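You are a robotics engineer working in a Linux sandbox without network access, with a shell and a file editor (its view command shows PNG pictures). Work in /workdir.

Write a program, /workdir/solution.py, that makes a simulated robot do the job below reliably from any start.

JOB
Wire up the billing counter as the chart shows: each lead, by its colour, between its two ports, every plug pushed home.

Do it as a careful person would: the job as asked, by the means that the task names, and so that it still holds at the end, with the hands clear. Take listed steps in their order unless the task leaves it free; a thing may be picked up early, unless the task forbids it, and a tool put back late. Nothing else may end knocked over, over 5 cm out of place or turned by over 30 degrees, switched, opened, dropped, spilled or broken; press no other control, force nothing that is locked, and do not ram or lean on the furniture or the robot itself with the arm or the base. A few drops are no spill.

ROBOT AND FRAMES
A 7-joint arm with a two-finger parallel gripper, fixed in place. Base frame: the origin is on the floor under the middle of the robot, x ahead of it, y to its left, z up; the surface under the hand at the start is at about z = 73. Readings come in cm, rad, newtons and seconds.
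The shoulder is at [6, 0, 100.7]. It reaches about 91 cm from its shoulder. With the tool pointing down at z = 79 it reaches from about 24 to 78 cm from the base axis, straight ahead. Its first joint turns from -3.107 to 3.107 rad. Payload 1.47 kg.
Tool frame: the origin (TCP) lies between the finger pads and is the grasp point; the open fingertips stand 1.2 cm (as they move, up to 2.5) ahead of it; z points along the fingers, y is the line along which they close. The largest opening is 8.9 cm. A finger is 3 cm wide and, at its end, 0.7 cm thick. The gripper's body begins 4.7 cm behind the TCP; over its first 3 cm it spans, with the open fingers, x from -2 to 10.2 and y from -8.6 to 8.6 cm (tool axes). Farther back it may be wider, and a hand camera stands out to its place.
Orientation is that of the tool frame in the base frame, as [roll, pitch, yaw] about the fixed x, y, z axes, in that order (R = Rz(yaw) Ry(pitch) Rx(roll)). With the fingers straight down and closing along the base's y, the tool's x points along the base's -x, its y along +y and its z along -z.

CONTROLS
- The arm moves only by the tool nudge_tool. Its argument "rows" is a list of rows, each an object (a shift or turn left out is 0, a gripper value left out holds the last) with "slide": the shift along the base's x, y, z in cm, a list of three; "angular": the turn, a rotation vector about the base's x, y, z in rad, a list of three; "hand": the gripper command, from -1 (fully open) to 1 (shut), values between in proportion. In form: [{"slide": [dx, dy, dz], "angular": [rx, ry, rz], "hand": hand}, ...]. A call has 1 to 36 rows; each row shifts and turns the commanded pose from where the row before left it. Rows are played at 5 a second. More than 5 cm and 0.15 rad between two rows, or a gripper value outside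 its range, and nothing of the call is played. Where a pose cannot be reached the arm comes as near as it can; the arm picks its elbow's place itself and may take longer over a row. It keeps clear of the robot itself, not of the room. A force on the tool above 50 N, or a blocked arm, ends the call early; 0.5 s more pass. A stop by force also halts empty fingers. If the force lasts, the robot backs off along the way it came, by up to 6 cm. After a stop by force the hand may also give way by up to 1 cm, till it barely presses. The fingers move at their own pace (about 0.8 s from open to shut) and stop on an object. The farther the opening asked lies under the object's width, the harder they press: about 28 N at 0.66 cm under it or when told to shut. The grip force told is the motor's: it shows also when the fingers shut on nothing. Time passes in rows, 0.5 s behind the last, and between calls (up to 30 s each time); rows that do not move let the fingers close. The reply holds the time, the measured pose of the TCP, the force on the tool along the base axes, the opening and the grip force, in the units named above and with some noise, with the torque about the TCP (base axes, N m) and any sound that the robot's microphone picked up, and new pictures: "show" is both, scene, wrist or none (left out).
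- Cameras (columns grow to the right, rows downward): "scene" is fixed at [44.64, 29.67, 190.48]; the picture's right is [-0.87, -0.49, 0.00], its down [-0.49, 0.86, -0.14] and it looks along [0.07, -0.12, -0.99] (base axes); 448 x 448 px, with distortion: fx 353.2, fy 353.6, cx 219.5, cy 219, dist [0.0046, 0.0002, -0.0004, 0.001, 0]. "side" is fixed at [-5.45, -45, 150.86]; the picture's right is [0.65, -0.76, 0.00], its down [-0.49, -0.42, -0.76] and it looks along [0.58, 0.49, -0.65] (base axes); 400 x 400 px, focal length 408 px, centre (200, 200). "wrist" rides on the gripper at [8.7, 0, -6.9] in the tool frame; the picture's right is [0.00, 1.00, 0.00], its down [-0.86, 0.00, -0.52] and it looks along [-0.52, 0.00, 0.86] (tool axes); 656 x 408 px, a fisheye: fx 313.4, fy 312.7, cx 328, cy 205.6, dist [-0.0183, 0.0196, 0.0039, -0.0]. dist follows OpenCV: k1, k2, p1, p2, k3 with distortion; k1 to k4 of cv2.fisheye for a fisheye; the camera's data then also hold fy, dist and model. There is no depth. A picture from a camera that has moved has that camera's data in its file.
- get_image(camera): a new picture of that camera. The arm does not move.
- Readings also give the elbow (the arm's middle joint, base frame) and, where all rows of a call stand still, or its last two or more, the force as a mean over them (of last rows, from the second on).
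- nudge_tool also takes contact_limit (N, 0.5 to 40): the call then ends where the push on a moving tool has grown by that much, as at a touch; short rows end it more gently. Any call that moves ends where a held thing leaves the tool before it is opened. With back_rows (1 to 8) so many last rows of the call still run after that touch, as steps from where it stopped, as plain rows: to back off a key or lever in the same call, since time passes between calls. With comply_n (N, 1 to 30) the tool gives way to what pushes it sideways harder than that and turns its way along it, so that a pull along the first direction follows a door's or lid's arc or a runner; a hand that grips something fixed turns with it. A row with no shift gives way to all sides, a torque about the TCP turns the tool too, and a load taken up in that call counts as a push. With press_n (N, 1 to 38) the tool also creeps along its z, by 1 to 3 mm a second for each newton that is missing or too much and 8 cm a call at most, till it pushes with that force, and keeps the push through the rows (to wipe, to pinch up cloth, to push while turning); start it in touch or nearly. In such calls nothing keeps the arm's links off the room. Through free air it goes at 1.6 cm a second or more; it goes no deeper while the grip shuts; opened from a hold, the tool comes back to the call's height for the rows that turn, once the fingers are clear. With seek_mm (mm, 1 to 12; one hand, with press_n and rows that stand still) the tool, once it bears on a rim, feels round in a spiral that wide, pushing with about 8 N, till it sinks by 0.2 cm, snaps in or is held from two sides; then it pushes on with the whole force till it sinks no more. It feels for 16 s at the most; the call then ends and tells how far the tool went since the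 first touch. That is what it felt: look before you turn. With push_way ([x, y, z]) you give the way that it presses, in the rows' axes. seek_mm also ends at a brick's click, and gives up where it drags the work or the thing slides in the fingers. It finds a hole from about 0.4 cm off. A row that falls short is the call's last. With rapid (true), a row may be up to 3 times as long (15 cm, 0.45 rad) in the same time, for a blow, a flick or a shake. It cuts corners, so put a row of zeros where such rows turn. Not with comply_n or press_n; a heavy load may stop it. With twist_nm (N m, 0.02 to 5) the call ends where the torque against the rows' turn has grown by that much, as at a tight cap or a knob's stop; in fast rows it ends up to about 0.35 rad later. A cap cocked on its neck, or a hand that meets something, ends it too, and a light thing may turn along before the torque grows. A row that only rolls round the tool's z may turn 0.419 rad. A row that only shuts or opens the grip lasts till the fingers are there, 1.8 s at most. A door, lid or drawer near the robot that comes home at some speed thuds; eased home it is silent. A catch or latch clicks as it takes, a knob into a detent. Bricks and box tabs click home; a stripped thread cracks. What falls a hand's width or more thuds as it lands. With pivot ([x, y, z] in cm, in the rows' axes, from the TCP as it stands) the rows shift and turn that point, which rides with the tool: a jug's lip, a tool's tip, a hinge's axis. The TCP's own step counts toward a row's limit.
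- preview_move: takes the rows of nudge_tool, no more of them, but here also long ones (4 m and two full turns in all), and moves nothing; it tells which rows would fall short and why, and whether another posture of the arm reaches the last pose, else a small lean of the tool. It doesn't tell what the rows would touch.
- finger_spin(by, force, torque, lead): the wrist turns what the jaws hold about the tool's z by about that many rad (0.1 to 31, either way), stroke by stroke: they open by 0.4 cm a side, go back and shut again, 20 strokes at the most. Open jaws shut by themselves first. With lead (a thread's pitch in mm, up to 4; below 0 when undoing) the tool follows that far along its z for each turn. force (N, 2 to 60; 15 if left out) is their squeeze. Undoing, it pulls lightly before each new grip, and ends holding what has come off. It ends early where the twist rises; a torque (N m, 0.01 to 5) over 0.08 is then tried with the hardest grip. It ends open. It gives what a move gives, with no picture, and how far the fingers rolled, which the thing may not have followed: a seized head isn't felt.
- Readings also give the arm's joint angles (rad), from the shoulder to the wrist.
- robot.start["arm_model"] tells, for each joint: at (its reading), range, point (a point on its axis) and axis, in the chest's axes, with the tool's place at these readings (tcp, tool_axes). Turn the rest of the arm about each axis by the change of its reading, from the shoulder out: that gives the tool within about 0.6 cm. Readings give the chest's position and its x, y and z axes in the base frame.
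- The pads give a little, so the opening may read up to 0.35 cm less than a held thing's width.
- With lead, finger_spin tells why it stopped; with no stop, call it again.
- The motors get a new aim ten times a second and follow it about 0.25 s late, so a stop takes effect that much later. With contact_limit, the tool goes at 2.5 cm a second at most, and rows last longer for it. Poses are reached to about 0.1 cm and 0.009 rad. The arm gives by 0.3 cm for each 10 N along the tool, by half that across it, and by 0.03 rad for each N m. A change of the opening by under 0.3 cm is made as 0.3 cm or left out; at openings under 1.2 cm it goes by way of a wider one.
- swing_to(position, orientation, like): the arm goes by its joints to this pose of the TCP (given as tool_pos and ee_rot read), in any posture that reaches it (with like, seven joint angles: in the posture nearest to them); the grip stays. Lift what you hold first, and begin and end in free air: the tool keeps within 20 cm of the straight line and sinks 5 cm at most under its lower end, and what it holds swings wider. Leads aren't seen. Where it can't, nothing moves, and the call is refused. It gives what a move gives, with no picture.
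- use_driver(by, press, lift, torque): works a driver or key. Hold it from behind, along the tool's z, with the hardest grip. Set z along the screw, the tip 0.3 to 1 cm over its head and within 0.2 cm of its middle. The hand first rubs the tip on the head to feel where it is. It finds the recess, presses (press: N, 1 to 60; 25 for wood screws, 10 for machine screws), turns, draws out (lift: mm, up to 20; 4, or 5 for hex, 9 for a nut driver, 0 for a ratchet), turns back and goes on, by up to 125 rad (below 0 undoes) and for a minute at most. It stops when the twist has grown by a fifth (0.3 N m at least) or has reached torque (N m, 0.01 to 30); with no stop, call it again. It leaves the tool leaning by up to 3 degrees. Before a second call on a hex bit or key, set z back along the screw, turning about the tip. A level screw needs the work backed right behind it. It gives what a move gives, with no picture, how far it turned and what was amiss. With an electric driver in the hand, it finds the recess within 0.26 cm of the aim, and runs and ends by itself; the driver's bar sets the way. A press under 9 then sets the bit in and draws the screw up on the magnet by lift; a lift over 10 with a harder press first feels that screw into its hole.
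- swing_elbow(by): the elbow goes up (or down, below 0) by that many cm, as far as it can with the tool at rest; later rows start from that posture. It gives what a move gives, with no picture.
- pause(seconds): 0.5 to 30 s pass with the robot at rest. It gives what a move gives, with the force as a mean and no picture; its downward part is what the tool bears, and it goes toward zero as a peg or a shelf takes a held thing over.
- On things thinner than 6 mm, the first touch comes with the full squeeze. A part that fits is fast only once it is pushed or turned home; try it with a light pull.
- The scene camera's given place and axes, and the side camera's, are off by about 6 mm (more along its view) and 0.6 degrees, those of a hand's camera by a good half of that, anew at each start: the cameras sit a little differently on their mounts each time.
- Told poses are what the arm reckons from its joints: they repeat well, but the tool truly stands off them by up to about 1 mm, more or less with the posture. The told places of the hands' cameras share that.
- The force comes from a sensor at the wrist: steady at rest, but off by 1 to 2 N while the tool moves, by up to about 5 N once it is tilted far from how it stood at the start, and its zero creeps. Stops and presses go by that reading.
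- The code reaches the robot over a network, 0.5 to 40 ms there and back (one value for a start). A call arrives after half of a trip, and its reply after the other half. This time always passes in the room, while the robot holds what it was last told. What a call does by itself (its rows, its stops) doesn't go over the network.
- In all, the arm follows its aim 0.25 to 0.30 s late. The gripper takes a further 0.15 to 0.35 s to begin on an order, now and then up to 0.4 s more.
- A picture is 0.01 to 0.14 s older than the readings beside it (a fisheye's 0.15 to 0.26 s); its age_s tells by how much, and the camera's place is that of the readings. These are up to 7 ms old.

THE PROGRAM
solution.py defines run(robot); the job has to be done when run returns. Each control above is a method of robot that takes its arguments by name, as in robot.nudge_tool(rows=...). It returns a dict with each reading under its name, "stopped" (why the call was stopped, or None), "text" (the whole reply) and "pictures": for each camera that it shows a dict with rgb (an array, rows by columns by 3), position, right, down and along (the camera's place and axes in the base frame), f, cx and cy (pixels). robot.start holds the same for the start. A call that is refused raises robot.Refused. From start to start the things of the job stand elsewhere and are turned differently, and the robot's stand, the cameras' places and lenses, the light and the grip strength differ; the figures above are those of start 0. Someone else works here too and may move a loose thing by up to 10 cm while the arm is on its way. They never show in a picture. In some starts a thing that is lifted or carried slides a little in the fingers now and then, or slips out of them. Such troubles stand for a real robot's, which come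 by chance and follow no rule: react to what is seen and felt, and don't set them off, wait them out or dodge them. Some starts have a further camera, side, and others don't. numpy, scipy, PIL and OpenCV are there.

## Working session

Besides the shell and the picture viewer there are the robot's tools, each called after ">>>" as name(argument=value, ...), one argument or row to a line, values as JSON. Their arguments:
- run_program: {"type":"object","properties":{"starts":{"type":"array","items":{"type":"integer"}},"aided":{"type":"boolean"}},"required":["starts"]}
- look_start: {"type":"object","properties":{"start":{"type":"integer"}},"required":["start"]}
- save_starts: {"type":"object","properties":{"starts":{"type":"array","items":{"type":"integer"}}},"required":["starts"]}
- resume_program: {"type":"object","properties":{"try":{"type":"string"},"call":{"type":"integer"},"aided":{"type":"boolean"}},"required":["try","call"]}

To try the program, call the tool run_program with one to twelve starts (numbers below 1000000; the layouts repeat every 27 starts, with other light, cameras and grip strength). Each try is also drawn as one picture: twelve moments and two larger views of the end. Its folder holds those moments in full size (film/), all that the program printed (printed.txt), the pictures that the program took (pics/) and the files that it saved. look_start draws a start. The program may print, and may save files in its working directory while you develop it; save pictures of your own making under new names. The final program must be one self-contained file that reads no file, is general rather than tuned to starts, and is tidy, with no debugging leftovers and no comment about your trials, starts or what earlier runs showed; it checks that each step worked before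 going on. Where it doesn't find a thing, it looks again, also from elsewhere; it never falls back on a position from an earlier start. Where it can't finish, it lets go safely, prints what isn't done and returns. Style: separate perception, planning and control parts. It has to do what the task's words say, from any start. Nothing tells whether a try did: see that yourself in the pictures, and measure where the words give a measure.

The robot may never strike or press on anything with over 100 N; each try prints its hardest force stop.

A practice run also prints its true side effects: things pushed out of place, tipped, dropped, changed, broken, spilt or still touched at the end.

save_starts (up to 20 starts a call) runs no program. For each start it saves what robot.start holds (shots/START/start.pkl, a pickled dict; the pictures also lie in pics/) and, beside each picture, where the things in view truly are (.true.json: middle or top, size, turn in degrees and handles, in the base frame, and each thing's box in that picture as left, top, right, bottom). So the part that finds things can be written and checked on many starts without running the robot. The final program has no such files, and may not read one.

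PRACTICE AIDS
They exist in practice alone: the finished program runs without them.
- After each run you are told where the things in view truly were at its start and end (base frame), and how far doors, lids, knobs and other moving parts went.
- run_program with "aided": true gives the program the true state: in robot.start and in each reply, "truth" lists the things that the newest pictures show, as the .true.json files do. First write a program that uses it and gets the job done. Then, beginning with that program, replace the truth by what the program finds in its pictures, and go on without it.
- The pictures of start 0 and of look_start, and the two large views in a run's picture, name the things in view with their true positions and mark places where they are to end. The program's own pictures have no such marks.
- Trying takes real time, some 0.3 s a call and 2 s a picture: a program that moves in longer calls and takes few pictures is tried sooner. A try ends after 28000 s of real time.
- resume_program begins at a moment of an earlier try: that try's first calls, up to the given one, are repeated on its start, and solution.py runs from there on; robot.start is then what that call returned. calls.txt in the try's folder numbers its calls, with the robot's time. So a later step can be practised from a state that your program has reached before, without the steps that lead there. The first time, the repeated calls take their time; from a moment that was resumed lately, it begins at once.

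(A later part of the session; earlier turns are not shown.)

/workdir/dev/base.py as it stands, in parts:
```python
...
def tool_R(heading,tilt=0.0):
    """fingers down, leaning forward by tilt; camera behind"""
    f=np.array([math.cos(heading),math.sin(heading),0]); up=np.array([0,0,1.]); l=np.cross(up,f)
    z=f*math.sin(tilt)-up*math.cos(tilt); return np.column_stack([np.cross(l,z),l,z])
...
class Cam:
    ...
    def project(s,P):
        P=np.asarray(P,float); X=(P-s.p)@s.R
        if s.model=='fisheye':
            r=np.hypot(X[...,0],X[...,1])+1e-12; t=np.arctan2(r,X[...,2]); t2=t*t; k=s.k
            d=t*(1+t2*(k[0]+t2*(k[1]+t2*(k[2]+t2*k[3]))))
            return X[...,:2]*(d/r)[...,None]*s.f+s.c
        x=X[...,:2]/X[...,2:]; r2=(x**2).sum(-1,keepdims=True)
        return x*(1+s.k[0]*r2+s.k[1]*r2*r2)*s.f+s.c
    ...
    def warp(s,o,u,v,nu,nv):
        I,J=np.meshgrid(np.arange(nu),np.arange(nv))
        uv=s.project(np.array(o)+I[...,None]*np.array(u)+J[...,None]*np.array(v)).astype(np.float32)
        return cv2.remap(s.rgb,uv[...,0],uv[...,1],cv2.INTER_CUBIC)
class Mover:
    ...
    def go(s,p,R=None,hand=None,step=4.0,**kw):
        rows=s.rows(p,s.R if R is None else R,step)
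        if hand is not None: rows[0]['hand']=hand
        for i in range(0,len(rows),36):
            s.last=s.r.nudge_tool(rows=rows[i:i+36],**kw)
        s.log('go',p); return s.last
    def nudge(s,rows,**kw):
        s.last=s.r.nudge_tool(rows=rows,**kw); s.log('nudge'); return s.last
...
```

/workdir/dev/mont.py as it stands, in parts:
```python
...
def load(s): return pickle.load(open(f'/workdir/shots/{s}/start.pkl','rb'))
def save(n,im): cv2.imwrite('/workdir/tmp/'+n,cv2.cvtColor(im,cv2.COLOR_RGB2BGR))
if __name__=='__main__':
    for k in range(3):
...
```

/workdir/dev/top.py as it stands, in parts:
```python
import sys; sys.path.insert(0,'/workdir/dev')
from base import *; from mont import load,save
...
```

```bash
cd /workdir; ls runs/003_start0 runs/003_start0/*/; head -8 runs/003_start0/printed.txt; cat runs/003_start0/calls.txt | head -5; cat > dev/sheet.py <<'E'
import sys,cv2,glob,numpy as np
def sheet(files,out,cols=3,scale=1.0,gamma=0.7,rot=True):
    ims=[]
    for f in files:
        im=cv2.imread(f)
        if rot and 'wrist' in f: im=im[::-1,::-1]
        im=(255*(im/255.)**gamma).astype(np.uint8)
        im=cv2.resize(im,None,fx=scale,fy=scale,interpolation=cv2.INTER_CUBIC)
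        cv2.putText(im,f.split('/')[-1],(5,15),0,0.5,(0,255,255),1); ims.append(im)
    h=max(i.shape[0] for i in ims); w=max(i.shape[1] for i in ims)
    ims=[cv2.copyMakeBorder(i,0,h-i.shape[0],0,w-i.shape[1],0) for i in ims]
    while len(ims)%cols: ims.append(ims[0]*0)
    cv2.imwrite(out,np.vstack([np.hstack(ims[i:i+cols]) for i in range(0,len(ims),cols)]))
if __name__=='__main__':
    sheet(sys.argv[4:],sys.argv[1],int(sys.argv[2]),float(sys.argv[3]))
E
python3 dev/sheet.py tmp/s.png 3 1 $(ls runs/003_start0/pics/*wrist.png | sed -n 2,10p)
```

```text
runs/003_start0:
calls.txt
film
film.png
pics
printed.txt
solution.py

runs/003_start0/film/:
00_0s.png
01_0s.png
02_6s.png
03_6s.png
04_12s.png
05_12s.png
06_18s.png
07_18s.png
08_24s.png
09_24s.png
10_26s.png
11_26s.png

runs/003_start0/pics/:
000_scene.json
000_scene.png
000_side.json
000_side.png
000_wrist.json
000_wrist.png
002_wrist.json
002_wrist.png
003_wrist.json
003_wrist.png
005_wrist.json
005_wrist.png
006_wrist.json
006_wrist.png
007_wrist.json
007_wrist.png
008_wrist.json
008_wrist.png
010_wrist.json
010_wrist.png
011_wrist.json
011_wrist.png
012_wrist.json
012_wrist.png
015_wrist.json
015_wrist.png
016_wrist.json
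016_wrist.png
017_wrist.json
017_wrist.png
018_wrist.json
018_wrist.png
019_wrist.json
019_wrist.png
021_wrist.json
021_wrist.png
/workdir/runs/003_start0 ['Refused', 'start']
go [54 50 95] t 3.0 pos [54.09, 49.98, 95.02] rot [3.141, 0.7, -3.138] F [-0.7, 1.4, -0.5] gap 8.88 0.1 q [0.942, 0.524, -0.016, 1.564, -0.817, 0.771, -1.693] None
go [57.  50.  84.5] t 4.3 pos [56.95, 49.95, 84.49] rot [-3.14, 0.695, 3.14] F [-1.0, 1.6, -0.4] gap 8.88 0.0 q [0.951, 0.737, -0.101, 1.515, -0.876, 0.611, -1.58] None
1.4478867053985596
go [57.  41.  84.5] t 6.3 pos [57.04, 41.19, 84.45] rot [3.14, 0.696, -3.142] F [-1.2, 1.3, -0.6] gap 8.88 0.1 q [0.902, 0.552, -0.18, 1.831, -1.026, 0.438, -1.489] None
1.540696382522583
go [57.  30.  84.5] t 7.6 pos [56.93, 29.91, 84.5] rot [3.14, 0.702, 3.136] F [-1.0, 1.4, -0.5] gap 8.88 0.0 q [0.841, 0.375, -0.316, 2.107, -1.293, 0.26, -1.351] None
1.2708349227905273
1 3.0 s nudge_tool
2 4.3 s nudge_tool
3 6.3 s nudge_tool
4 7.6 s nudge_tool
5 8.9 s nudge_tool
```

View /workdir/tmp/s.png

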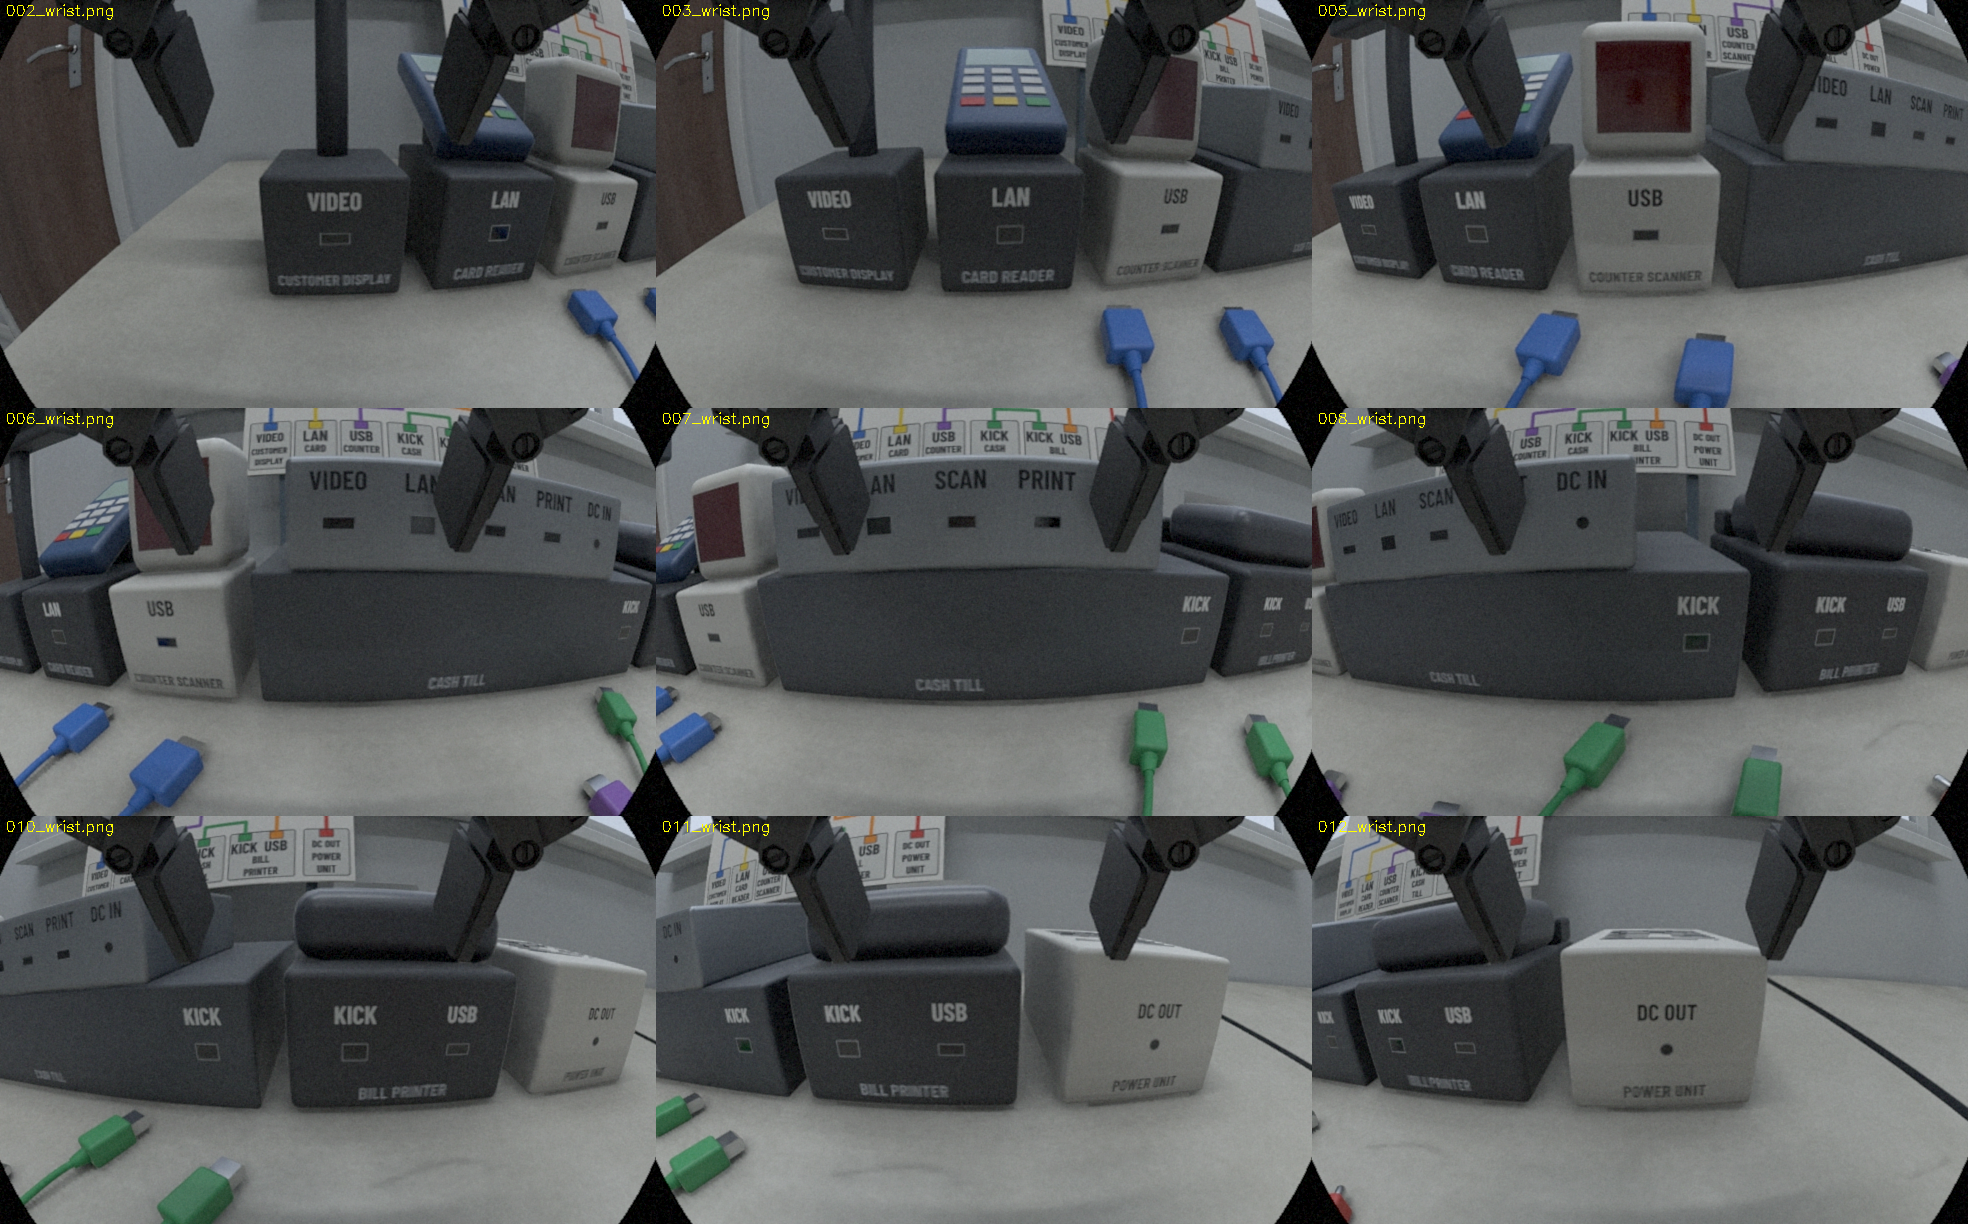

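View /workdir/runs/003_start0/film.png

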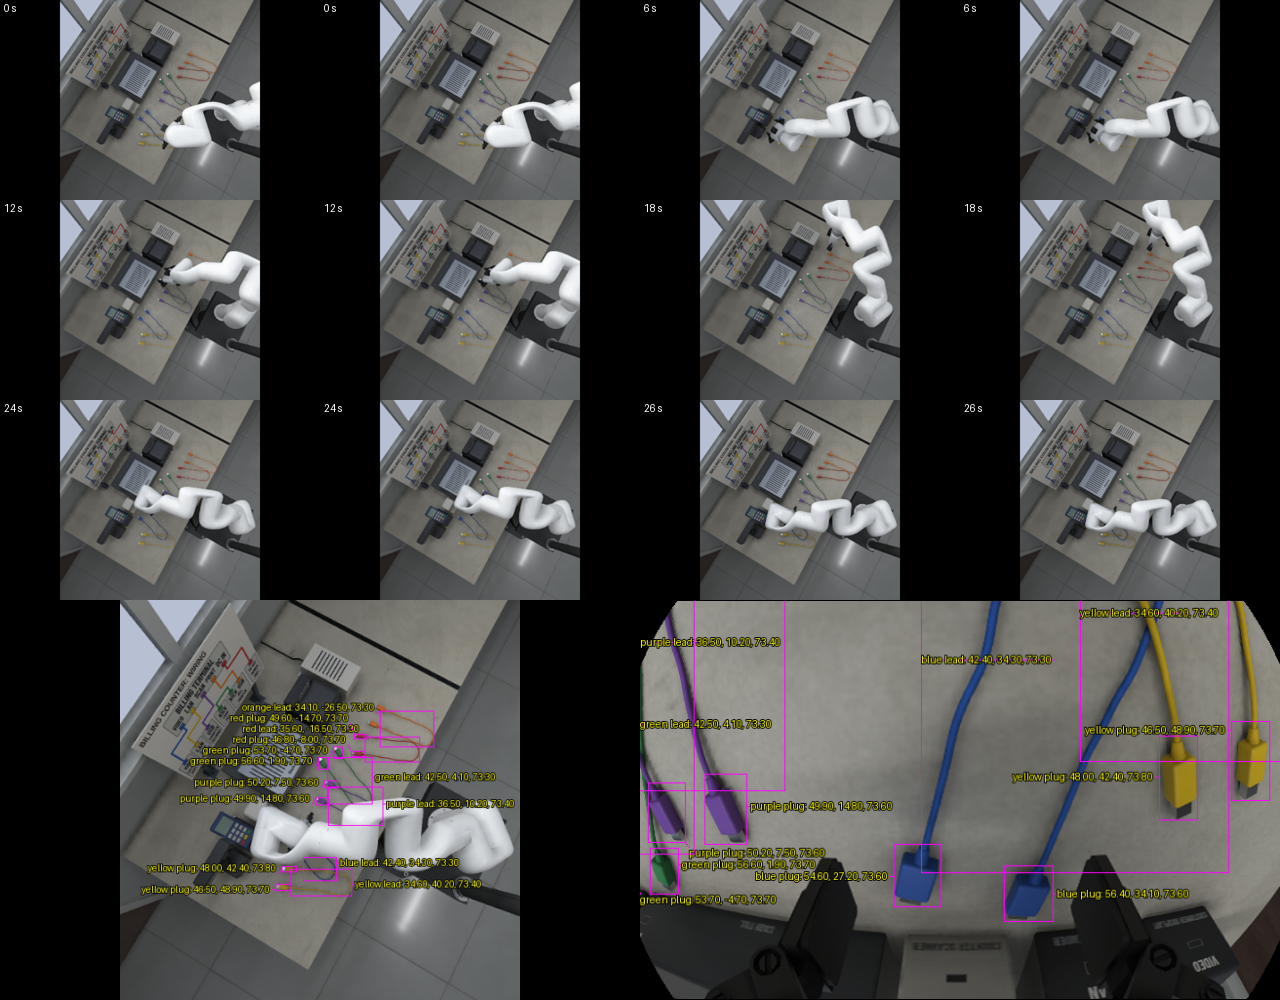

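```bash
cd /workdir; cat >> dev/base.py <<'E'
def loadpic(f):
    import json
    d=json.load(open(f[:-4]+'.json')); d['rgb']=cv2.imread(f)[...,::-1].copy(); return d
def gam(im,g=0.7): return (255*(np.clip(im,0,255)/255.)**g).astype(np.uint8)
def save(n,im): cv2.imwrite('/workdir/tmp/'+n,np.ascontiguousarray(im[...,::-1] if im.ndim==3 else im))
E
cat > dev/front.py <<'E'
import sys,glob; sys.path.insert(0,'/workdir/dev')
from base import *
fs=sorted(glob.glob('runs/003_start0/pics/*wrist.png'))[1:10]
rows=[]
for f in fs:
    c=Cam(loadpic(f))
    im=gam(c.warp([62.2,56,89],[0,-.05,0],[0,0,-.05],1840,340))
    for y in range(55,-36,-5): cv2.line(im,(int((56-y)*20),330),(int((56-y)*20),340),(255,255,0)); cv2.putText(im,str(y),(int((56-y)*20)+2,338),0,.35,(255,255,0))
    rows.append(im)
save('front.png',np.vstack([rows[i] for i in (1,3,5,7)]))
E
python3 dev/front.py
```

```text
(no output)
```

View /workdir/tmp/front.png

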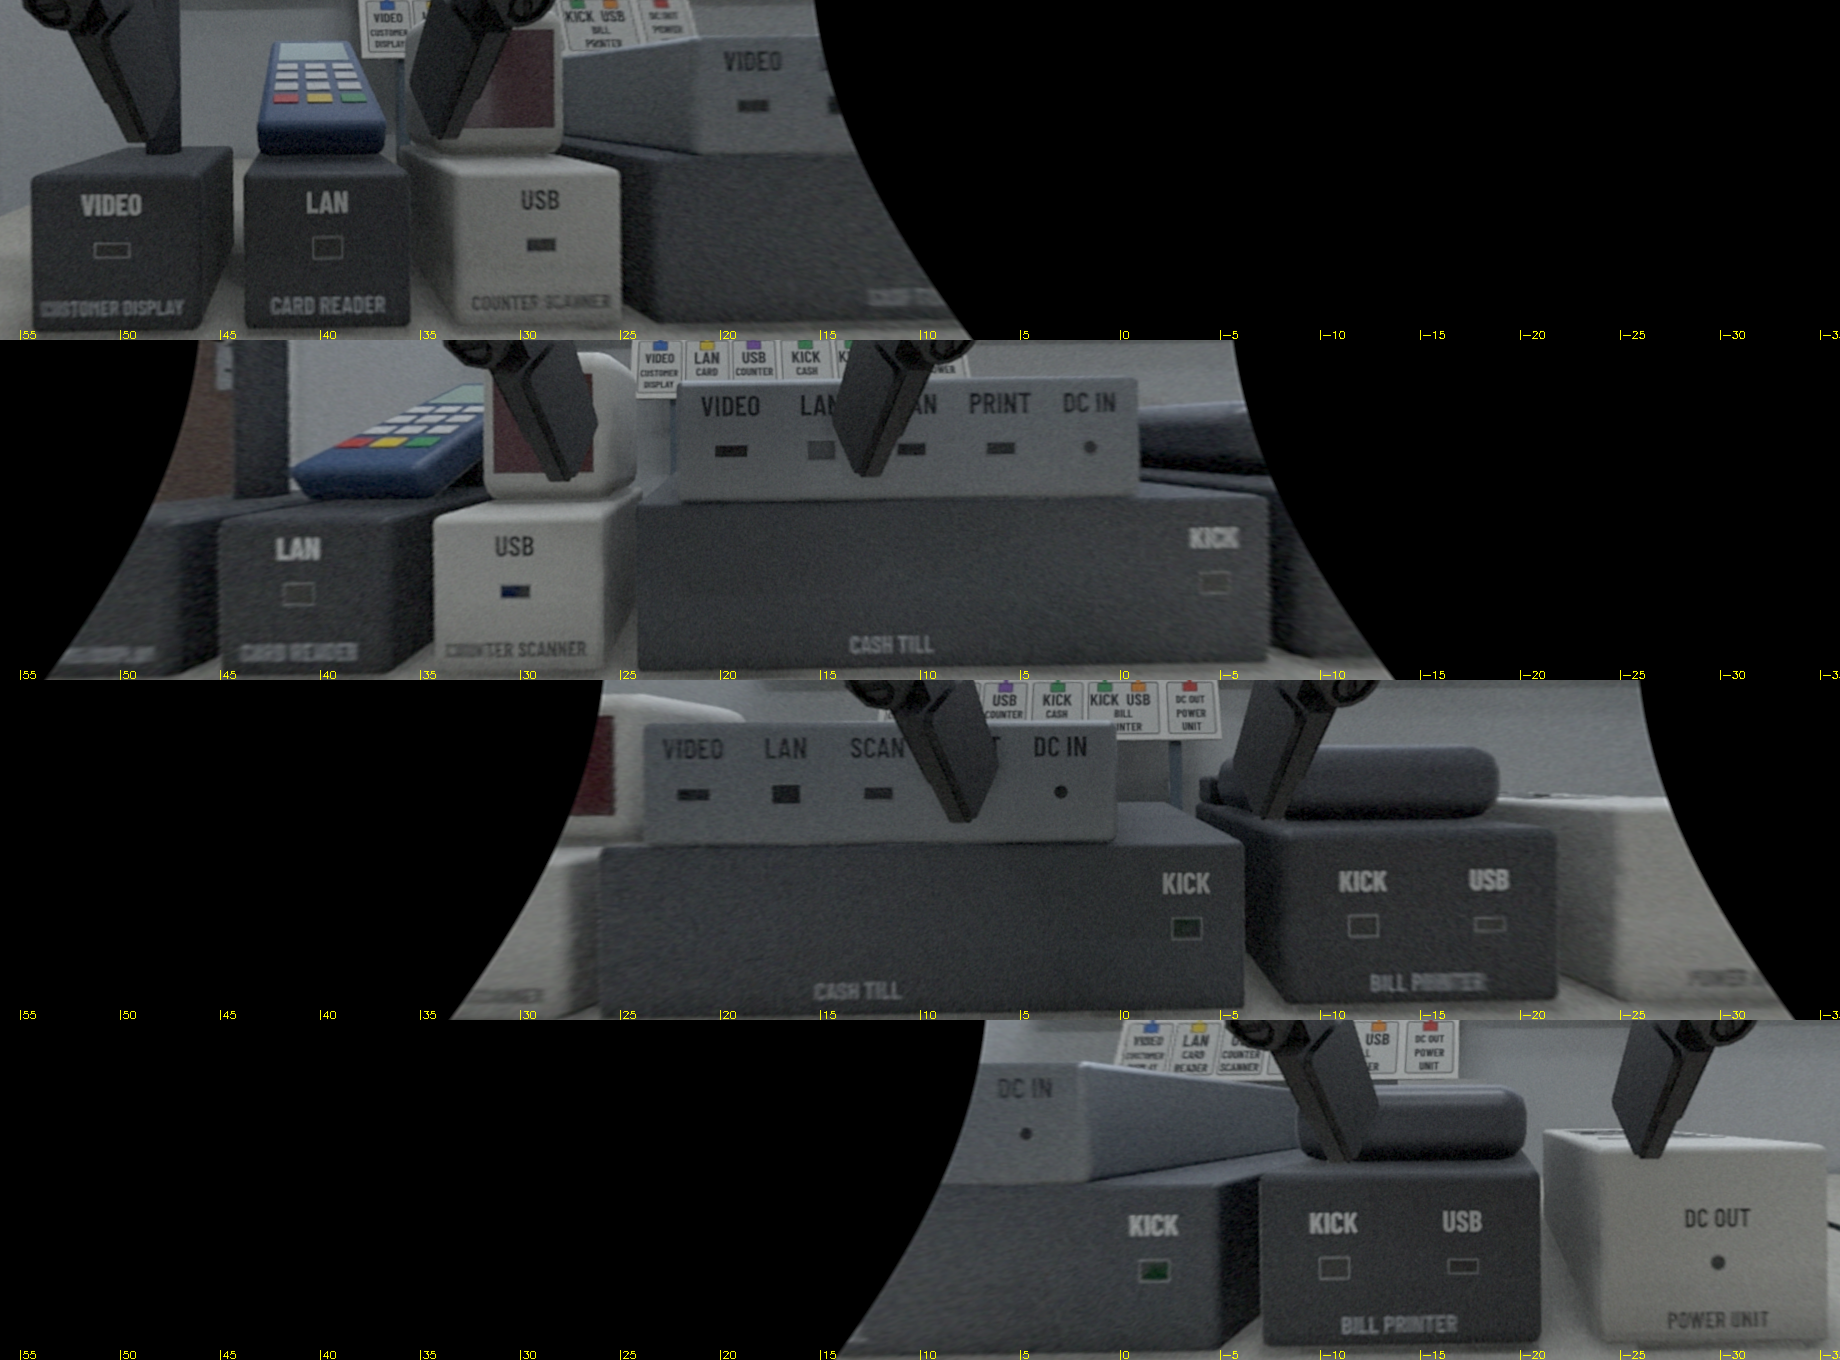

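```bash
cd /workdir; cat > solution.py <<'E'
import sys; sys.path.insert(0,'/workdir/dev')
from base import *
import os,time
def run(robot):
    m=Mover(robot)
    R=tool_R(0,math.radians(40))
    m.go([54,50,95],R)
    for y in [50,30,10,-10,-28]:
        r=m.go([57,y,86],R,show='wrist')
        tr=r['truth']
        print(tr if y==50 else [t for t in (tr['things'] if isinstance(tr,dict) else tr) if 'plug' not in t['name'] and 'lead' not in t['name']])
    R=tool_R(0,0)
    m.go([50,-28,90],R)
    m.go([50,20,90],R)
    m.go([50,20,80],R,hand=1,show='both')
    for h in [0.8,0.6,0.4,0.2,0,-0.4,-1]:
        m.nudge([dict(hand=h)],show='wrist')
    m.nudge([dict(hand=1)])
    m.go([50,20,76.5],R)
    m.nudge([dict(slide=[0,0,-0.1])]*30,contact_limit=4,show='wrist')
    print(m.last['text'])
    m.go([50,20,78],R)
    m.nudge([dict(hand=0.3)])
    m.go([50,20,76.5],R)
    m.nudge([dict(slide=[0,0,-0.1])]*30,contact_limit=4,show='wrist')
    print(m.last['text'])
    m.go([50,20,85],R)
E
```

```text
(no output)
```

>>> run_program(
  starts=[0],
  aided=true,
)

```text
start 0: the program ran to its end; ended at 44 s after 24 calls; force stops 0; side effects: none; picture: runs/004_start0/film.png
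truly, at the start (base frame, cm): yellow lead middle [34.6, 40.2, 73.4]; yellow plug middle [46.5, 48.9, 73.7], turned -66.0 degrees; yellow plug middle [48.0, 42.4, 73.8], turned -64.0 degrees; blue lead middle [42.4, 34.3, 73.3]; blue plug middle [56.4, 34.1, 73.6], turned -100.0 degrees; blue plug middle [54.6, 27.2, 73.6], turned -106.0 degrees; purple lead middle [36.5, 10.2, 73.4]; purple plug middle [49.9, 14.8, 73.6], turned -86.0 degrees; purple plug middle [50.2, 7.5, 73.6], turned -85.0 degrees; green lead middle [42.5, 4.1, 73.3]; green plug middle [56.6, 1.9, 73.7], turned -114.0 degrees; green plug middle [53.7, -4.7, 73.7], turned -114.0 degrees; red lead middle [35.6, -16.5, 73.3]; red plug middle [46.8, -8.0, 73.7], turned -68.0 degrees; red plug middle [49.6, -14.7, 73.7], turned -68.0 degrees; orange lead middle [34.1, -26.5, 73.3]
truly, at the end (base frame, cm): yellow lead middle [34.6, 40.2, 73.4]; yellow plug middle [46.5, 48.9, 73.7], turned -66.0 degrees; yellow plug middle [48.0, 42.4, 73.8], turned -64.0 degrees; blue lead middle [42.4, 34.3, 73.3]; blue plug middle [56.4, 34.1, 73.6], turned -100.0 degrees; blue plug middle [54.6, 27.2, 73.6], turned -106.0 degrees; purple lead middle [36.5, 10.2, 73.4]; purple plug middle [49.9, 14.8, 73.6], turned -86.0 degrees; purple plug middle [50.2, 7.5, 73.6], turned -85.0 degrees; green lead middle [42.5, 4.1, 73.3]; green plug middle [56.6, 1.9, 73.7], turned -114.0 degrees; green plug middle [53.7, -4.7, 73.7], turned -114.0 degrees; red lead middle [35.6, -16.5, 73.3]; red plug middle [46.8, -8.0, 73.7], turned -68.0 degrees; red plug middle [49.6, -14.7, 73.7], turned -68.0 degrees; orange lead middle [34.1, -26.5, 73.3]
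.138] F [-0.2, 0.1, 0.2] gap 0.0 23.1 q [0.689, 0.845, -0.438, 1.477, -2.737, -0.915, 0.134] None
nudge None t 35.3 pos [49.97, 20.05, 75.48] rot [-3.136, 0.0, 3.138] F [-0.3, -0.1, 0.5] gap 0.0 23.2 q [0.684, 0.862, -0.433, 1.48, -2.726, -0.894, 0.126] stopped in row 15: the force on the tool changed by as much as was asked; the commanded pose now lies on the row's line, as far along as the tool got
time_s: 35.3
tool_pos: [49.97, 20.05, 75.48]
ee_rot: [-3.136, 0.0, 3.138]
force: [-0.3, -0.1, 0.5]
wrist_torque: [0.01, -0.01, 0.01]
finger_gap: 0.0
grasp_force: 23.2
joint angles: [0.684, 0.862, -0.433, 1.48, -2.726, -0.894, 0.126]
elbow: [27.0, 14.3, 116.18]
joints allow a turn about the tool's z of: [3.491, -3.316]
chest position: [-0.02, -0.02, 100.69]
chest axes: [[1.0, 0.0, 0.0], [0.0, 1.0, 0.0], [0.0, 0.0, 1.0]]
stopped in row 15: the force on the tool changed by as much as was asked; the commanded pose now lies on the row's line, as far along as the tool got
go [50 20 78] t 36.3 pos [50.1, 20.02, 77.97] rot [-3.14, 0.0, -3.14] F [0.2, -0.4, 0.3] gap 0.0 22.5 q [0.693, 0.822, -0.45, 1.477, -2.737, -0.937, 0.126] None
nudge None t 37.7 pos [50.09, 20.03, 77.97] rot [-3.14, 0.0, -3.14] F [0.0, 0.0, 0.3] gap 3.07 0.1 q [0.693, 0.822, -0.45, 1.477, -2.737, -0.937, 0.126] None
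go [50.  20.  76.5] t 38.4 pos [50.0, 19.98, 76.56] rot [-3.14, 0.0, -3.14] F [-0.1, -0.1, 0.2] gap 3.07 0.0 q [0.688, 0.843, -0.443, 1.484, -2.726, -0.911, 0.115] None
nudge None t 41.6 pos [49.95, 19.96, 75.55] rot [-3.14, 0.0, -3.14] F [0.0, 0.1, 0.3] gap 3.07 0.0 q [0.684, 0.857, -0.438, 1.489, -2.717, -0.89, 0.11] stopped in row 13: the force on the tool changed by as much as was asked; the commanded pose now lies on the row's line, as far along as the tool got
time_s: 41.6
tool_pos: [49.95, 19.96, 75.55]
ee_rot: [-3.14, 0.0, -3.14]
force: [0.0, 0.1, 0.3]
wrist_torque: [-0.04, 0.01, 0.0]
finger_gap: 3.07
grasp_force: 0.0
joint angles: [0.684, 0.857, -0.438, 1.489, -2.717, -0.89, 0.11]
elbow: [27.01, 14.31, 116.27]
joints allow a turn about the tool's z of: [3.491, -3.316]
chest position: [-0.02, -0.02, 100.69]
chest axes: [[1.0, 0.0, 0.0], [0.0, 1.0, 0.0], [0.0, 0.0, 1.0]]
stopped in row 13: the force on the tool changed by as much as was asked; the commanded pose now lies on the row's line, as far along as the tool got
go [50 20 85] t 43.5 pos [50.02, 20.01, 84.9] rot [3.135, -0.004, 3.142] F [0.2, -0.2, 0.3] gap 3.07 0.1 q [0.724, 0.726, -0.506, 1.44, -2.758, -1.075, 0.14] None
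```

```bash
cd /workdir; cut -c1-1500 runs/004_start0/printed.txt | head -30;  python3 dev/sheet.py tmp/s.png 3 1 $(ls runs/004_start0/pics/*wrist.png | tail -10 | head -9)
```

```text
go [54 50 95] t 3.0 pos [54.09, 49.98, 95.02] rot [3.141, 0.7, -3.138] F [-0.7, 1.4, -0.5] gap 8.88 0.1 q [0.942, 0.524, -0.016, 1.564, -0.817, 0.771, -1.693] None
go [57 50 86] t 4.9 pos [56.94, 50.0, 86.02] rot [3.141, 0.698, 3.138] F [-1.1, 1.4, -0.4] gap 8.88 0.0 q [0.949, 0.712, -0.094, 1.515, -0.866, 0.632, -1.6] None
[{'name': 'yellow lead', 'centre': [34.6, 40.2, 73.4], 'corners': [[25.4, 39.7, 73.2], [27.7, 34.6, 73.3], [45.8, 41.4, 73.8], [44.3, 47.9, 73.7]], 'top_z': 73.8}, {'name': 'yellow plug', 'centre': [46.5, 48.9, 73.7], 'size': [1.7, 1.5, 5.3], 'yaw': -66.0, 'tilt': 90, 'foot_top_z': [73.0, 74.5]}, {'name': 'yellow plug', 'centre': [48.0, 42.4, 73.8], 'size': [1.7, 1.5, 5.3], 'yaw': -64.0, 'tilt': 90, 'foot_top_z': [73.0, 74.5]}, {'name': 'blue lead', 'centre': [42.4, 34.3, 73.3], 'corners': [[33.3, 34.1, 73.2], [52.5, 27.8, 73.6], [54.2, 34.5, 73.6], [34.5, 39.2, 73.2]], 'top_z': 73.7}, {'name': 'blue plug', 'centre': [56.4, 34.1, 73.6], 'size': [2.2, 1.3, 4.9], 'yaw': -100.0, 'tilt': 90, 'foot_top_z': [73.0, 74.3]}, {'name': 'blue plug', 'centre': [54.6, 27.2, 73.6], 'size': [2.2, 1.3, 4.9], 'yaw': -106.0, 'tilt': 90, 'foot_top_z': [73.0, 74.3]}, {'name': 'purple lead', 'centre': [36.5, 10.2, 73.4], 'corners': [[27.6, 12.7, 73.2], [28.2, 7.0, 73.4], [48.0, 7.3, 73.6], [47.7, 14.6, 73.6]], 'top_z': 73.7}, {'name': 'purple plug', 'centre': [49.9, 14.8, 73.6], 'size': [1.8, 1.2, 4.9], 'yaw': -86.0, 'tilt': 90, 'foot_top_z': [73.0, 74.2]}, {'name': 'purple plug', 'centre': [50.2, 7.5, 73.6], 'size': [1.8, 1.2, 4.9], 'yaw': -85.0, 'tilt': 90, 'foot_top_z': [73.0, 74.2]}, {'name':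 'green lead', 'centre': [42.5, 4.1, 73.3], 'corners': [[33.8, 5.1, 73.2], [51.5, -3.7, 73.7], [54.4, 2.9, 73.7], [35.8, 10.0, 73.2]], 'top_z': 73.8}, {'name': 'green plug', 'centre': [56.6, 1.9, 73.7], 's
go [57 30 86] t 6.9 pos [56.93, 30.02, 85.95] rot [3.141, 0.698, 3.138] F [-1.0, 1.1, -0.5] gap 8.88 0.0 q [0.819, 0.339, -0.283, 2.114, -1.23, 0.288, -1.426] None
[]
go [57 10 86] t 8.6 pos [57.02, 10.03, 86.07] rot [-3.142, 0.698, -3.142] F [-0.9, 1.4, -0.4] gap 8.88 0.1 q [0.522, 0.195, -0.452, 2.262, -2.011, -0.017, -1.018] None
[]
go [ 57 -10  86] t 10.4 pos [57.04, -9.94, 86.06] rot [-3.14, 0.696, -3.138] F [-0.7, 1.4, -0.5] gap 8.88 0.1 q [-0.956, 0.33, 0.677, 2.089, -2.883, -0.138, -0.621] None
[]
go [ 57 -28  86] t 12.8 pos [57.04, -27.92, 85.92] rot [-3.14, 0.696, -3.14] F [-1.1, 1.1, -0.5] gap 8.88 0.0 q [-1.159, 0.621, 0.529, 1.712, -2.672, -0.401, -1.187] None
[]
go [ 50 -28  90] t 15.3 pos [49.94, -28.18, 89.99] rot [-3.14, 0.005, -3.142] F [0.0, -0.1, 0.1] gap 8.88 0.1 q [-0.377, 0.827, -0.417, 1.08, -2.824, -1.288, -0.757] None
go [50 20 90] t 18.5 pos [50.0, 20.01, 89.97] rot [3.141, -0.005, 3.138] F [-0.1, -0.1, 0.5] gap 8.88 0.0 q [0.709, 0.674, -0.485, 1.361, -2.822, -1.19, 0.197] None
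go [50 20 80] t 20.2 pos [49.96, 20.05, 79.95] rot [3.135, 0.003, -3.137] F [-0.1, -0.1, 0.3] gap 0.0 21.5 q [0.691, 0.778, -0.445, 1.484, -2.758, -0.962, 0.134] None
nudge None t 21.4 pos [49.96, 20.05, 79.95] rot [3.135, 0.003, -3.137] F [-0.1, 0.1, 0.2] gap 0.99 0.0 q [0.691, 0.778, -0.445, 1.484, -2.758, -0.962, 0.134] None
nudge None t 22.6 pos [49.96, 20.05, 79.95] rot [3.135, 0.003, -3.137] F [-0.2, -0.1, 0.3] gap 1.82 0.1 q [0.691, 0.778, -0.445, 1.484, -2.758, -0.962, 0.134] None
nudge None t 23.7 pos [49.96, 20.05, 79.95] rot [3.135, 0.003, -3.137] F [-0.1, -0.1, 0.4] gap 2.67 0.2 q [0.691, 0.778, -0.445, 1.484, -2.758, -0.962, 0.134] None
nudge None t 24.9 pos [49.96, 20.06, 79.95] rot [3.135, 0.003, -3.137] F [-0.1, -0.1, 0.3] gap 3.6 0.0 q [0.691, 0.778, -0.445, 1.484, -2.758, -0.962, 0.134] None
nudge None t 26.1 pos [49.96, 20.05, 79.95] rot [3.135, 0.003, -3.137] F [-0.2, -0.1, 0.2] gap 4.49 0.0 q [0.691, 0.778, -0.445, 1.484, -2.758, -0.962, 0.134] None
nudge None t 27.2 pos [49.96, 20.05, 79.95] rot [3.135, 0.003, -3.137] F [-0.1, 0.0, 0.2] gap 6.2 0.1 q [0.691, 0.778, -0.445, 1.484, -2.758, -0.962, 0.134] None
nudge None t 28.4 pos [49.96, 20.05, 79.95] rot [3.135, 0.003, -3.137] F [-0.2, -0.1, 0.3] gap 8.88 0.1 q [0.691, 0.778, -0.445, 1.484, -2.758, -0.962, 0.134] None
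nudge None t 30.2 pos [49.96, 20.05, 79.95] rot [3.135, 0.003, -3.137] F [-0.1, -0.2, 0.2] gap 0.0 22.8 q [0.691, 0.778, -0.445, 1.484, -2.758, -0.962, 0.134] None
go [50.  20.  76.5] t 31.7 pos [50.03, 20.11, 76.61] rot [-3.136, 0.0, 3.138] F [-0.2, 0.1, 0.2] gap 0.0 23.1 q [0.689, 0.845, -0.438, 1.477, -2.737, -0.915, 0.134] None
nudge None t 35.3 pos [49.97, 20.05, 75.48] rot [-3.136, 0.0, 3.138] F [-0.3, -0.1, 0.5] gap 0.0 23.2 q [0.684, 0.862, -0.433, 1.48, -2.726, -0.894, 0.126] stopped in row 15: the force on the tool changed by as much as was asked; the commanded pose now lies on the row's line, as far along as the tool got
time_s: 35.3
tool_pos: [49.97, 20.05, 75.48]
ee_rot: [-3.136, 0.0, 3.138]
force: [-0.3, -0.1, 0.5]
wrist_torque: [0.01, -0.01, 0.01]
finger_gap: 0.0
```

View /workdir/tmp/s.png

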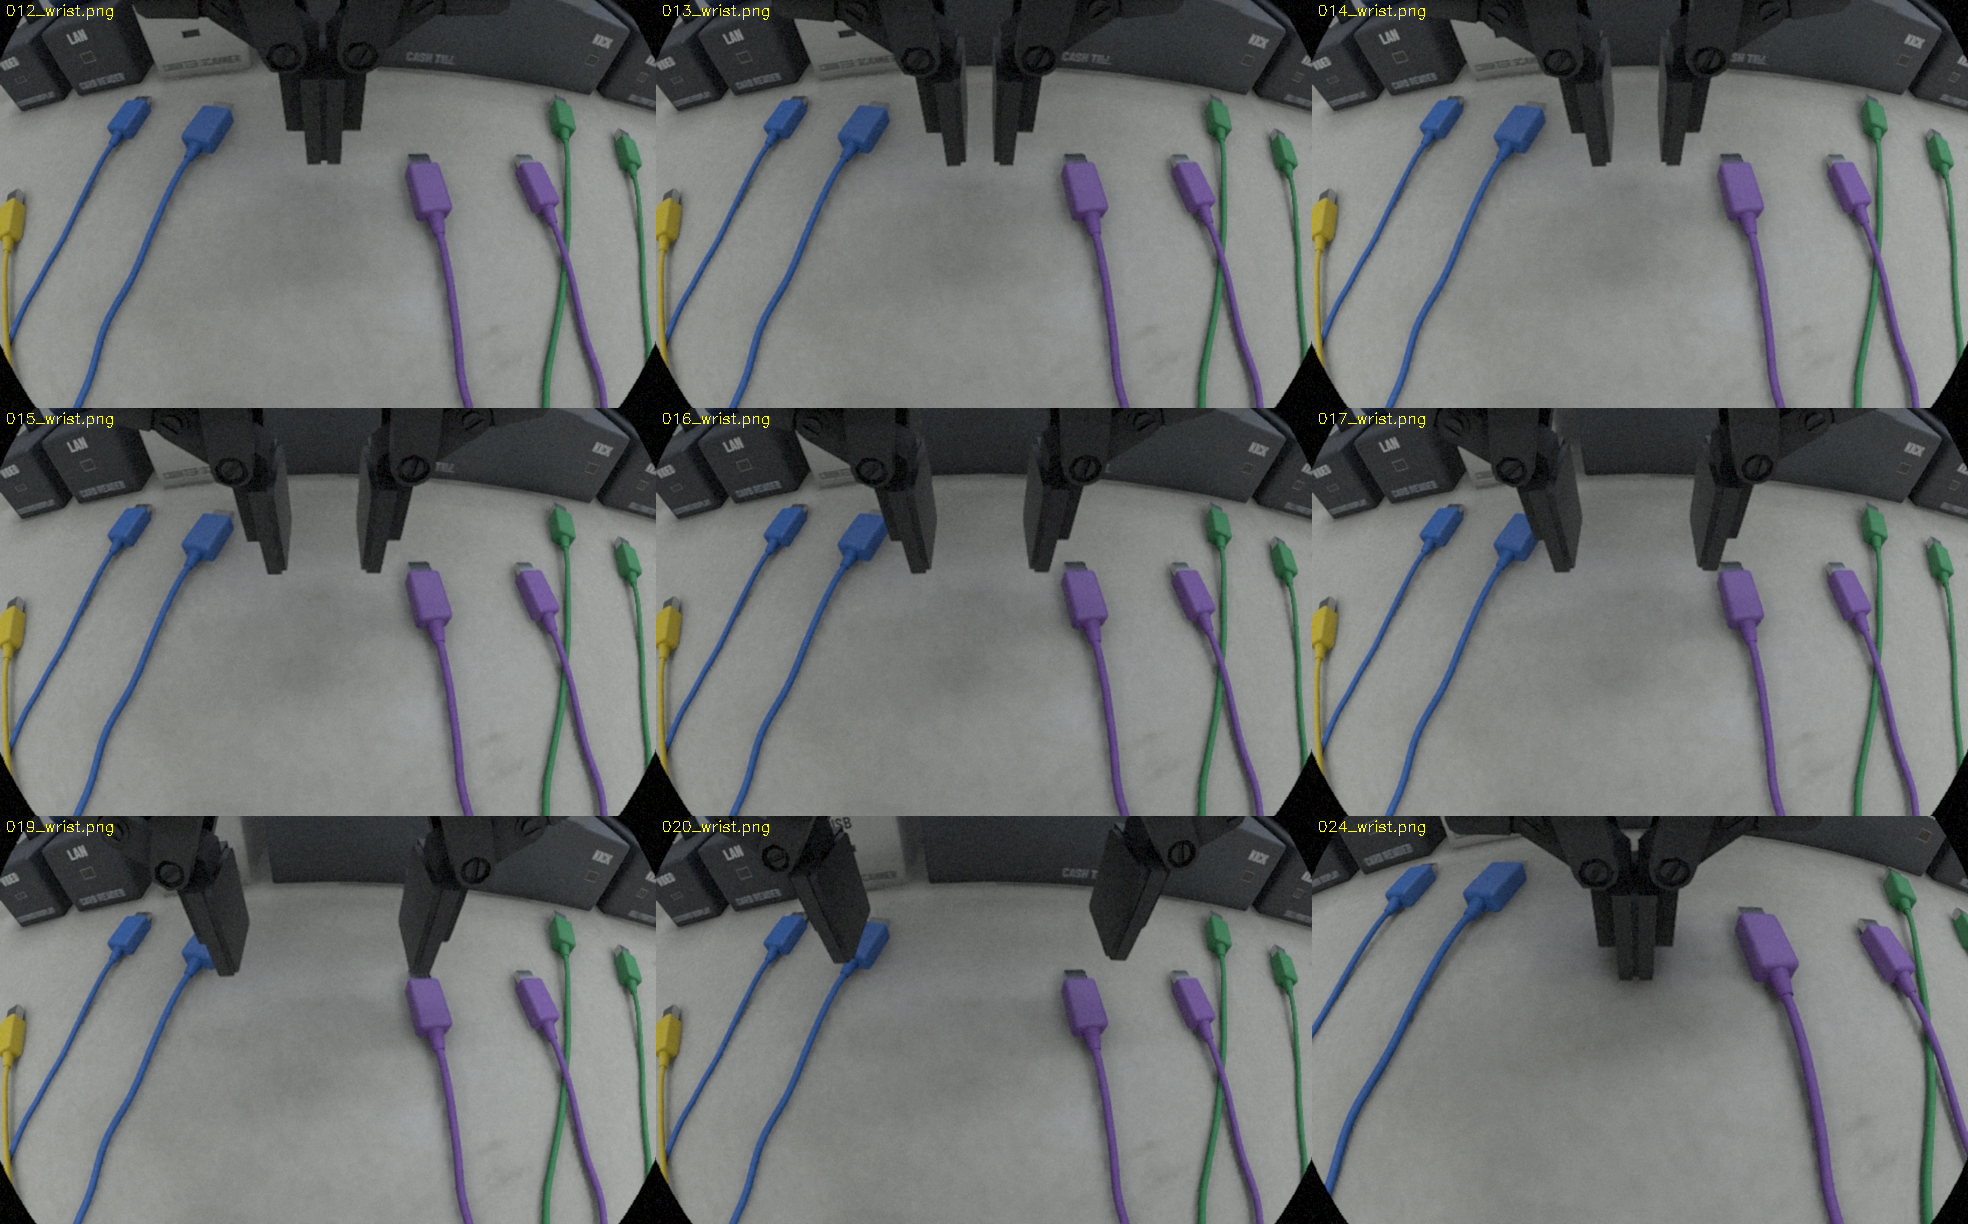

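```bash
cd /workdir; cat > dev/ba0.py <<'E'
import sys,glob; sys.path.insert(0,'/workdir/dev')
from base import *
from scipy.optimize import least_squares
np.set_printoptions(precision=3,suppress=True,linewidth=200)
fs=sorted(glob.glob('runs/003_start0/pics/*wrist.png'))[1:]+sorted(glob.glob('runs/004_start0/pics/*wrist.png'))[1:6]
pics=[loadpic(f) for f in fs]
P=np.array([[61.2,y,z] for y,z in [(49.7,76.7),(39.7,76.7),(29.9,76.7),(-3.6,76.7),(-10.9,76.7),(-17,76.7),(-29,76.7),(19.9,83.4),(15.4,83.4),(11,83.4),(6.5,83.4),(2.1,83.4)]])
def cam(i,h):
    c=Cam(pics[i]); c.p=c.p+c.R@h[:3]; c.R=c.R@cv2.Rodrigues(h[3:])[0]; return c
h=np.zeros(6); s=0.04
def patch(c,p,m=0):
    n=110+2*m; im=c.warp(p+np.array([0,s*(n-1)/2,1.3+s*(n-1)/2]),[0,-s,0],[0,0,-s],n,n).astype(np.float32).mean(2)
    return cv2.GaussianBlur(im,(0,0),1.2)-cv2.GaussianBlur(im,(0,0),6)
for it in range(4):
    obs=[]
    for j,p in enumerate(P):
        cs=[cam(i,h) for i in range(len(pics))]
        d=[np.linalg.norm(c.p-p) for c in cs]
        ref=min(range(9),key=lambda i:d[i]); t=patch(cs[ref],p); obs.append((ref,j,cs[ref].project(p)))
        for i,c in enumerate(cs):
            uv=c.project(p)
            if i==ref or d[i]>27 or not(20<uv[0]<636 and 10<uv[1]<390): continue
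            M=30 if it==0 else 10
            r=cv2.matchTemplate(patch(c,p,M),t,cv2.TM_CCOEFF_NORMED); _,v,_,(x,y)=cv2.minMaxLoc(r)
            if v<0.75 or min(x,y)==0 or max(x,y)==2*M: continue
            dx=0.5*(r[y,x-1]-r[y,x+1])/(r[y,x-1]-2*v+r[y,x+1]); dy=0.5*(r[y-1,x]-r[y+1,x])/(r[y-1,x]-2*v+r[y+1,x])
            obs.append((i,j,c.project(p+np.array([0,-s*(x+dx-M),-s*(y+dy-M)]))))
    def res(x):
        Q=x[6:].reshape(-1,3); cs=[cam(i,x[:6]) for i in range(len(pics))]
        return np.r_[np.concatenate([cs[i].project(Q[j])-uv for i,j,uv in obs]),x[:3]/0.3*0.5,x[3:6]/0.006*0.5,(Q[:,0]-Q[:,0].mean())*0.5]
    r=least_squares(res,np.r_[h,P.ravel()],loss='soft_l1',f_scale=1); h=r.x[:6]; P=r.x[6:].reshape(-1,3)
    print(len(obs),np.sqrt(np.mean(r.fun[:2*len(obs)]**2)),h)
print(P)
for k,(i,j,uv) in enumerate(obs): print((i,j,*np.round(r.fun[2*k:2*k+2],1).tolist()),end=' ')
out=[]
for j,p in enumerate(P):
    ii=[i for i,jj,_ in obs if jj==j]; s=0.02; n=240
    ims=[cam(i,h).warp(p+np.array([0,s*n/2,1+s*n/2]),[0,-s,0],[0,0,-s],n,n) for i in ii]
    im=np.mean(ims,0); im=(im-im.min())/(im.max()-im.min())*255; im=im.astype(np.uint8); im[170,::4]=255,0,0; im[::4,120]=255,0,0
    out.append(im)
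save('ports.png',np.vstack([np.hstack(out[:6]),np.hstack(out[6:])]))
E
python3 dev/ba0.py
```

```text
49 1.647001816454062 [-0.069 -0.037 -0.347  0.006  0.002  0.009]
46 1.3892722744869879 [-0.08  -0.029 -0.298  0.007  0.005  0.01 ]
47 1.4045150447747672 [-0.108 -0.031 -0.325  0.005  0.005  0.009]
48 1.3989665710736512 [-0.089 -0.041 -0.331  0.005  0.005  0.009]
[[ 60.699  50.261  77.649]
 [ 60.767  39.115  76.59 ]
 [ 60.832  30.134  76.611]
 [ 60.59   -3.437  76.968]
 [ 60.716  -9.763  76.863]
 [ 60.889 -17.207  76.475]
 [ 61.22  -28.622  76.512]
 [ 60.799  19.839  83.393]
 [ 60.865  15.343  83.413]
 [ 60.799  11.234  83.399]
 [ 60.617   7.009  83.304]
 [ 60.799   2.031  83.414]]
(0, 0, 2.6, 3.8) (1, 0, -2.3, -0.4) (2, 0, 0.4, -0.1) (15, 0, -0.6, -0.5) (16, 0, 0.4, -0.2) (1, 1, -2.6, -0.4) (0, 1, 1.4, 2.7) (2, 1, 0.8, -0.2) (3, 1, -0.9, 0.7) (15, 1, -0.2, -0.5) (16, 1, 0.5, -0.4) (2, 2, 1.1, -0.3) (0, 2, 0.6, 2.1) (1, 2, -2.3, -0.2) (3, 2, -0.8, 1.0) (4, 2, -0.3, -0.5) (15, 2, -0.5, -0.3) (16, 2, 0.6, -0.4) (5, 3, 0.4, 0.8) (4, 3, 0.5, -1.8) (6, 3, 4.7, 0.6) (7, 3, -0.5, -0.6) (17, 3, -3.2, 1.2) (18, 3, -1.1, -0.8) (6, 4, 5.2, 0.6) (4, 4, 0.4, -1.5) (5, 4, -0.2, 1.0) (7, 4, -1.0, -0.7) (8, 4, 2.3, 0.3) (18, 4, -1.3, -0.8) (19, 4, -0.2, 0.6) (7, 5, -0.9, -0.8) (5, 5, 0.6, 0.8) (8, 5, 2.6, 0.2) (18, 5, -0.1, -0.7) (19, 5, -0.4, 0.7) (8, 6, 1.7, 0.1) (7, 6, -0.7, -0.6) (18, 6, 0.3, -0.4) (19, 6, -0.9, 1.1) (3, 7, -0.0, -0.0) (3, 8, -0.0, 0.7) (2, 8, 0.1, -1.0) (4, 9, -0.0, 0.0) (4, 10, 4.6, -0.9) (3, 10, -0.2, -0.2) (17, 10, -1.7, 1.6) (5, 11, 0.0, 0.0) 
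```

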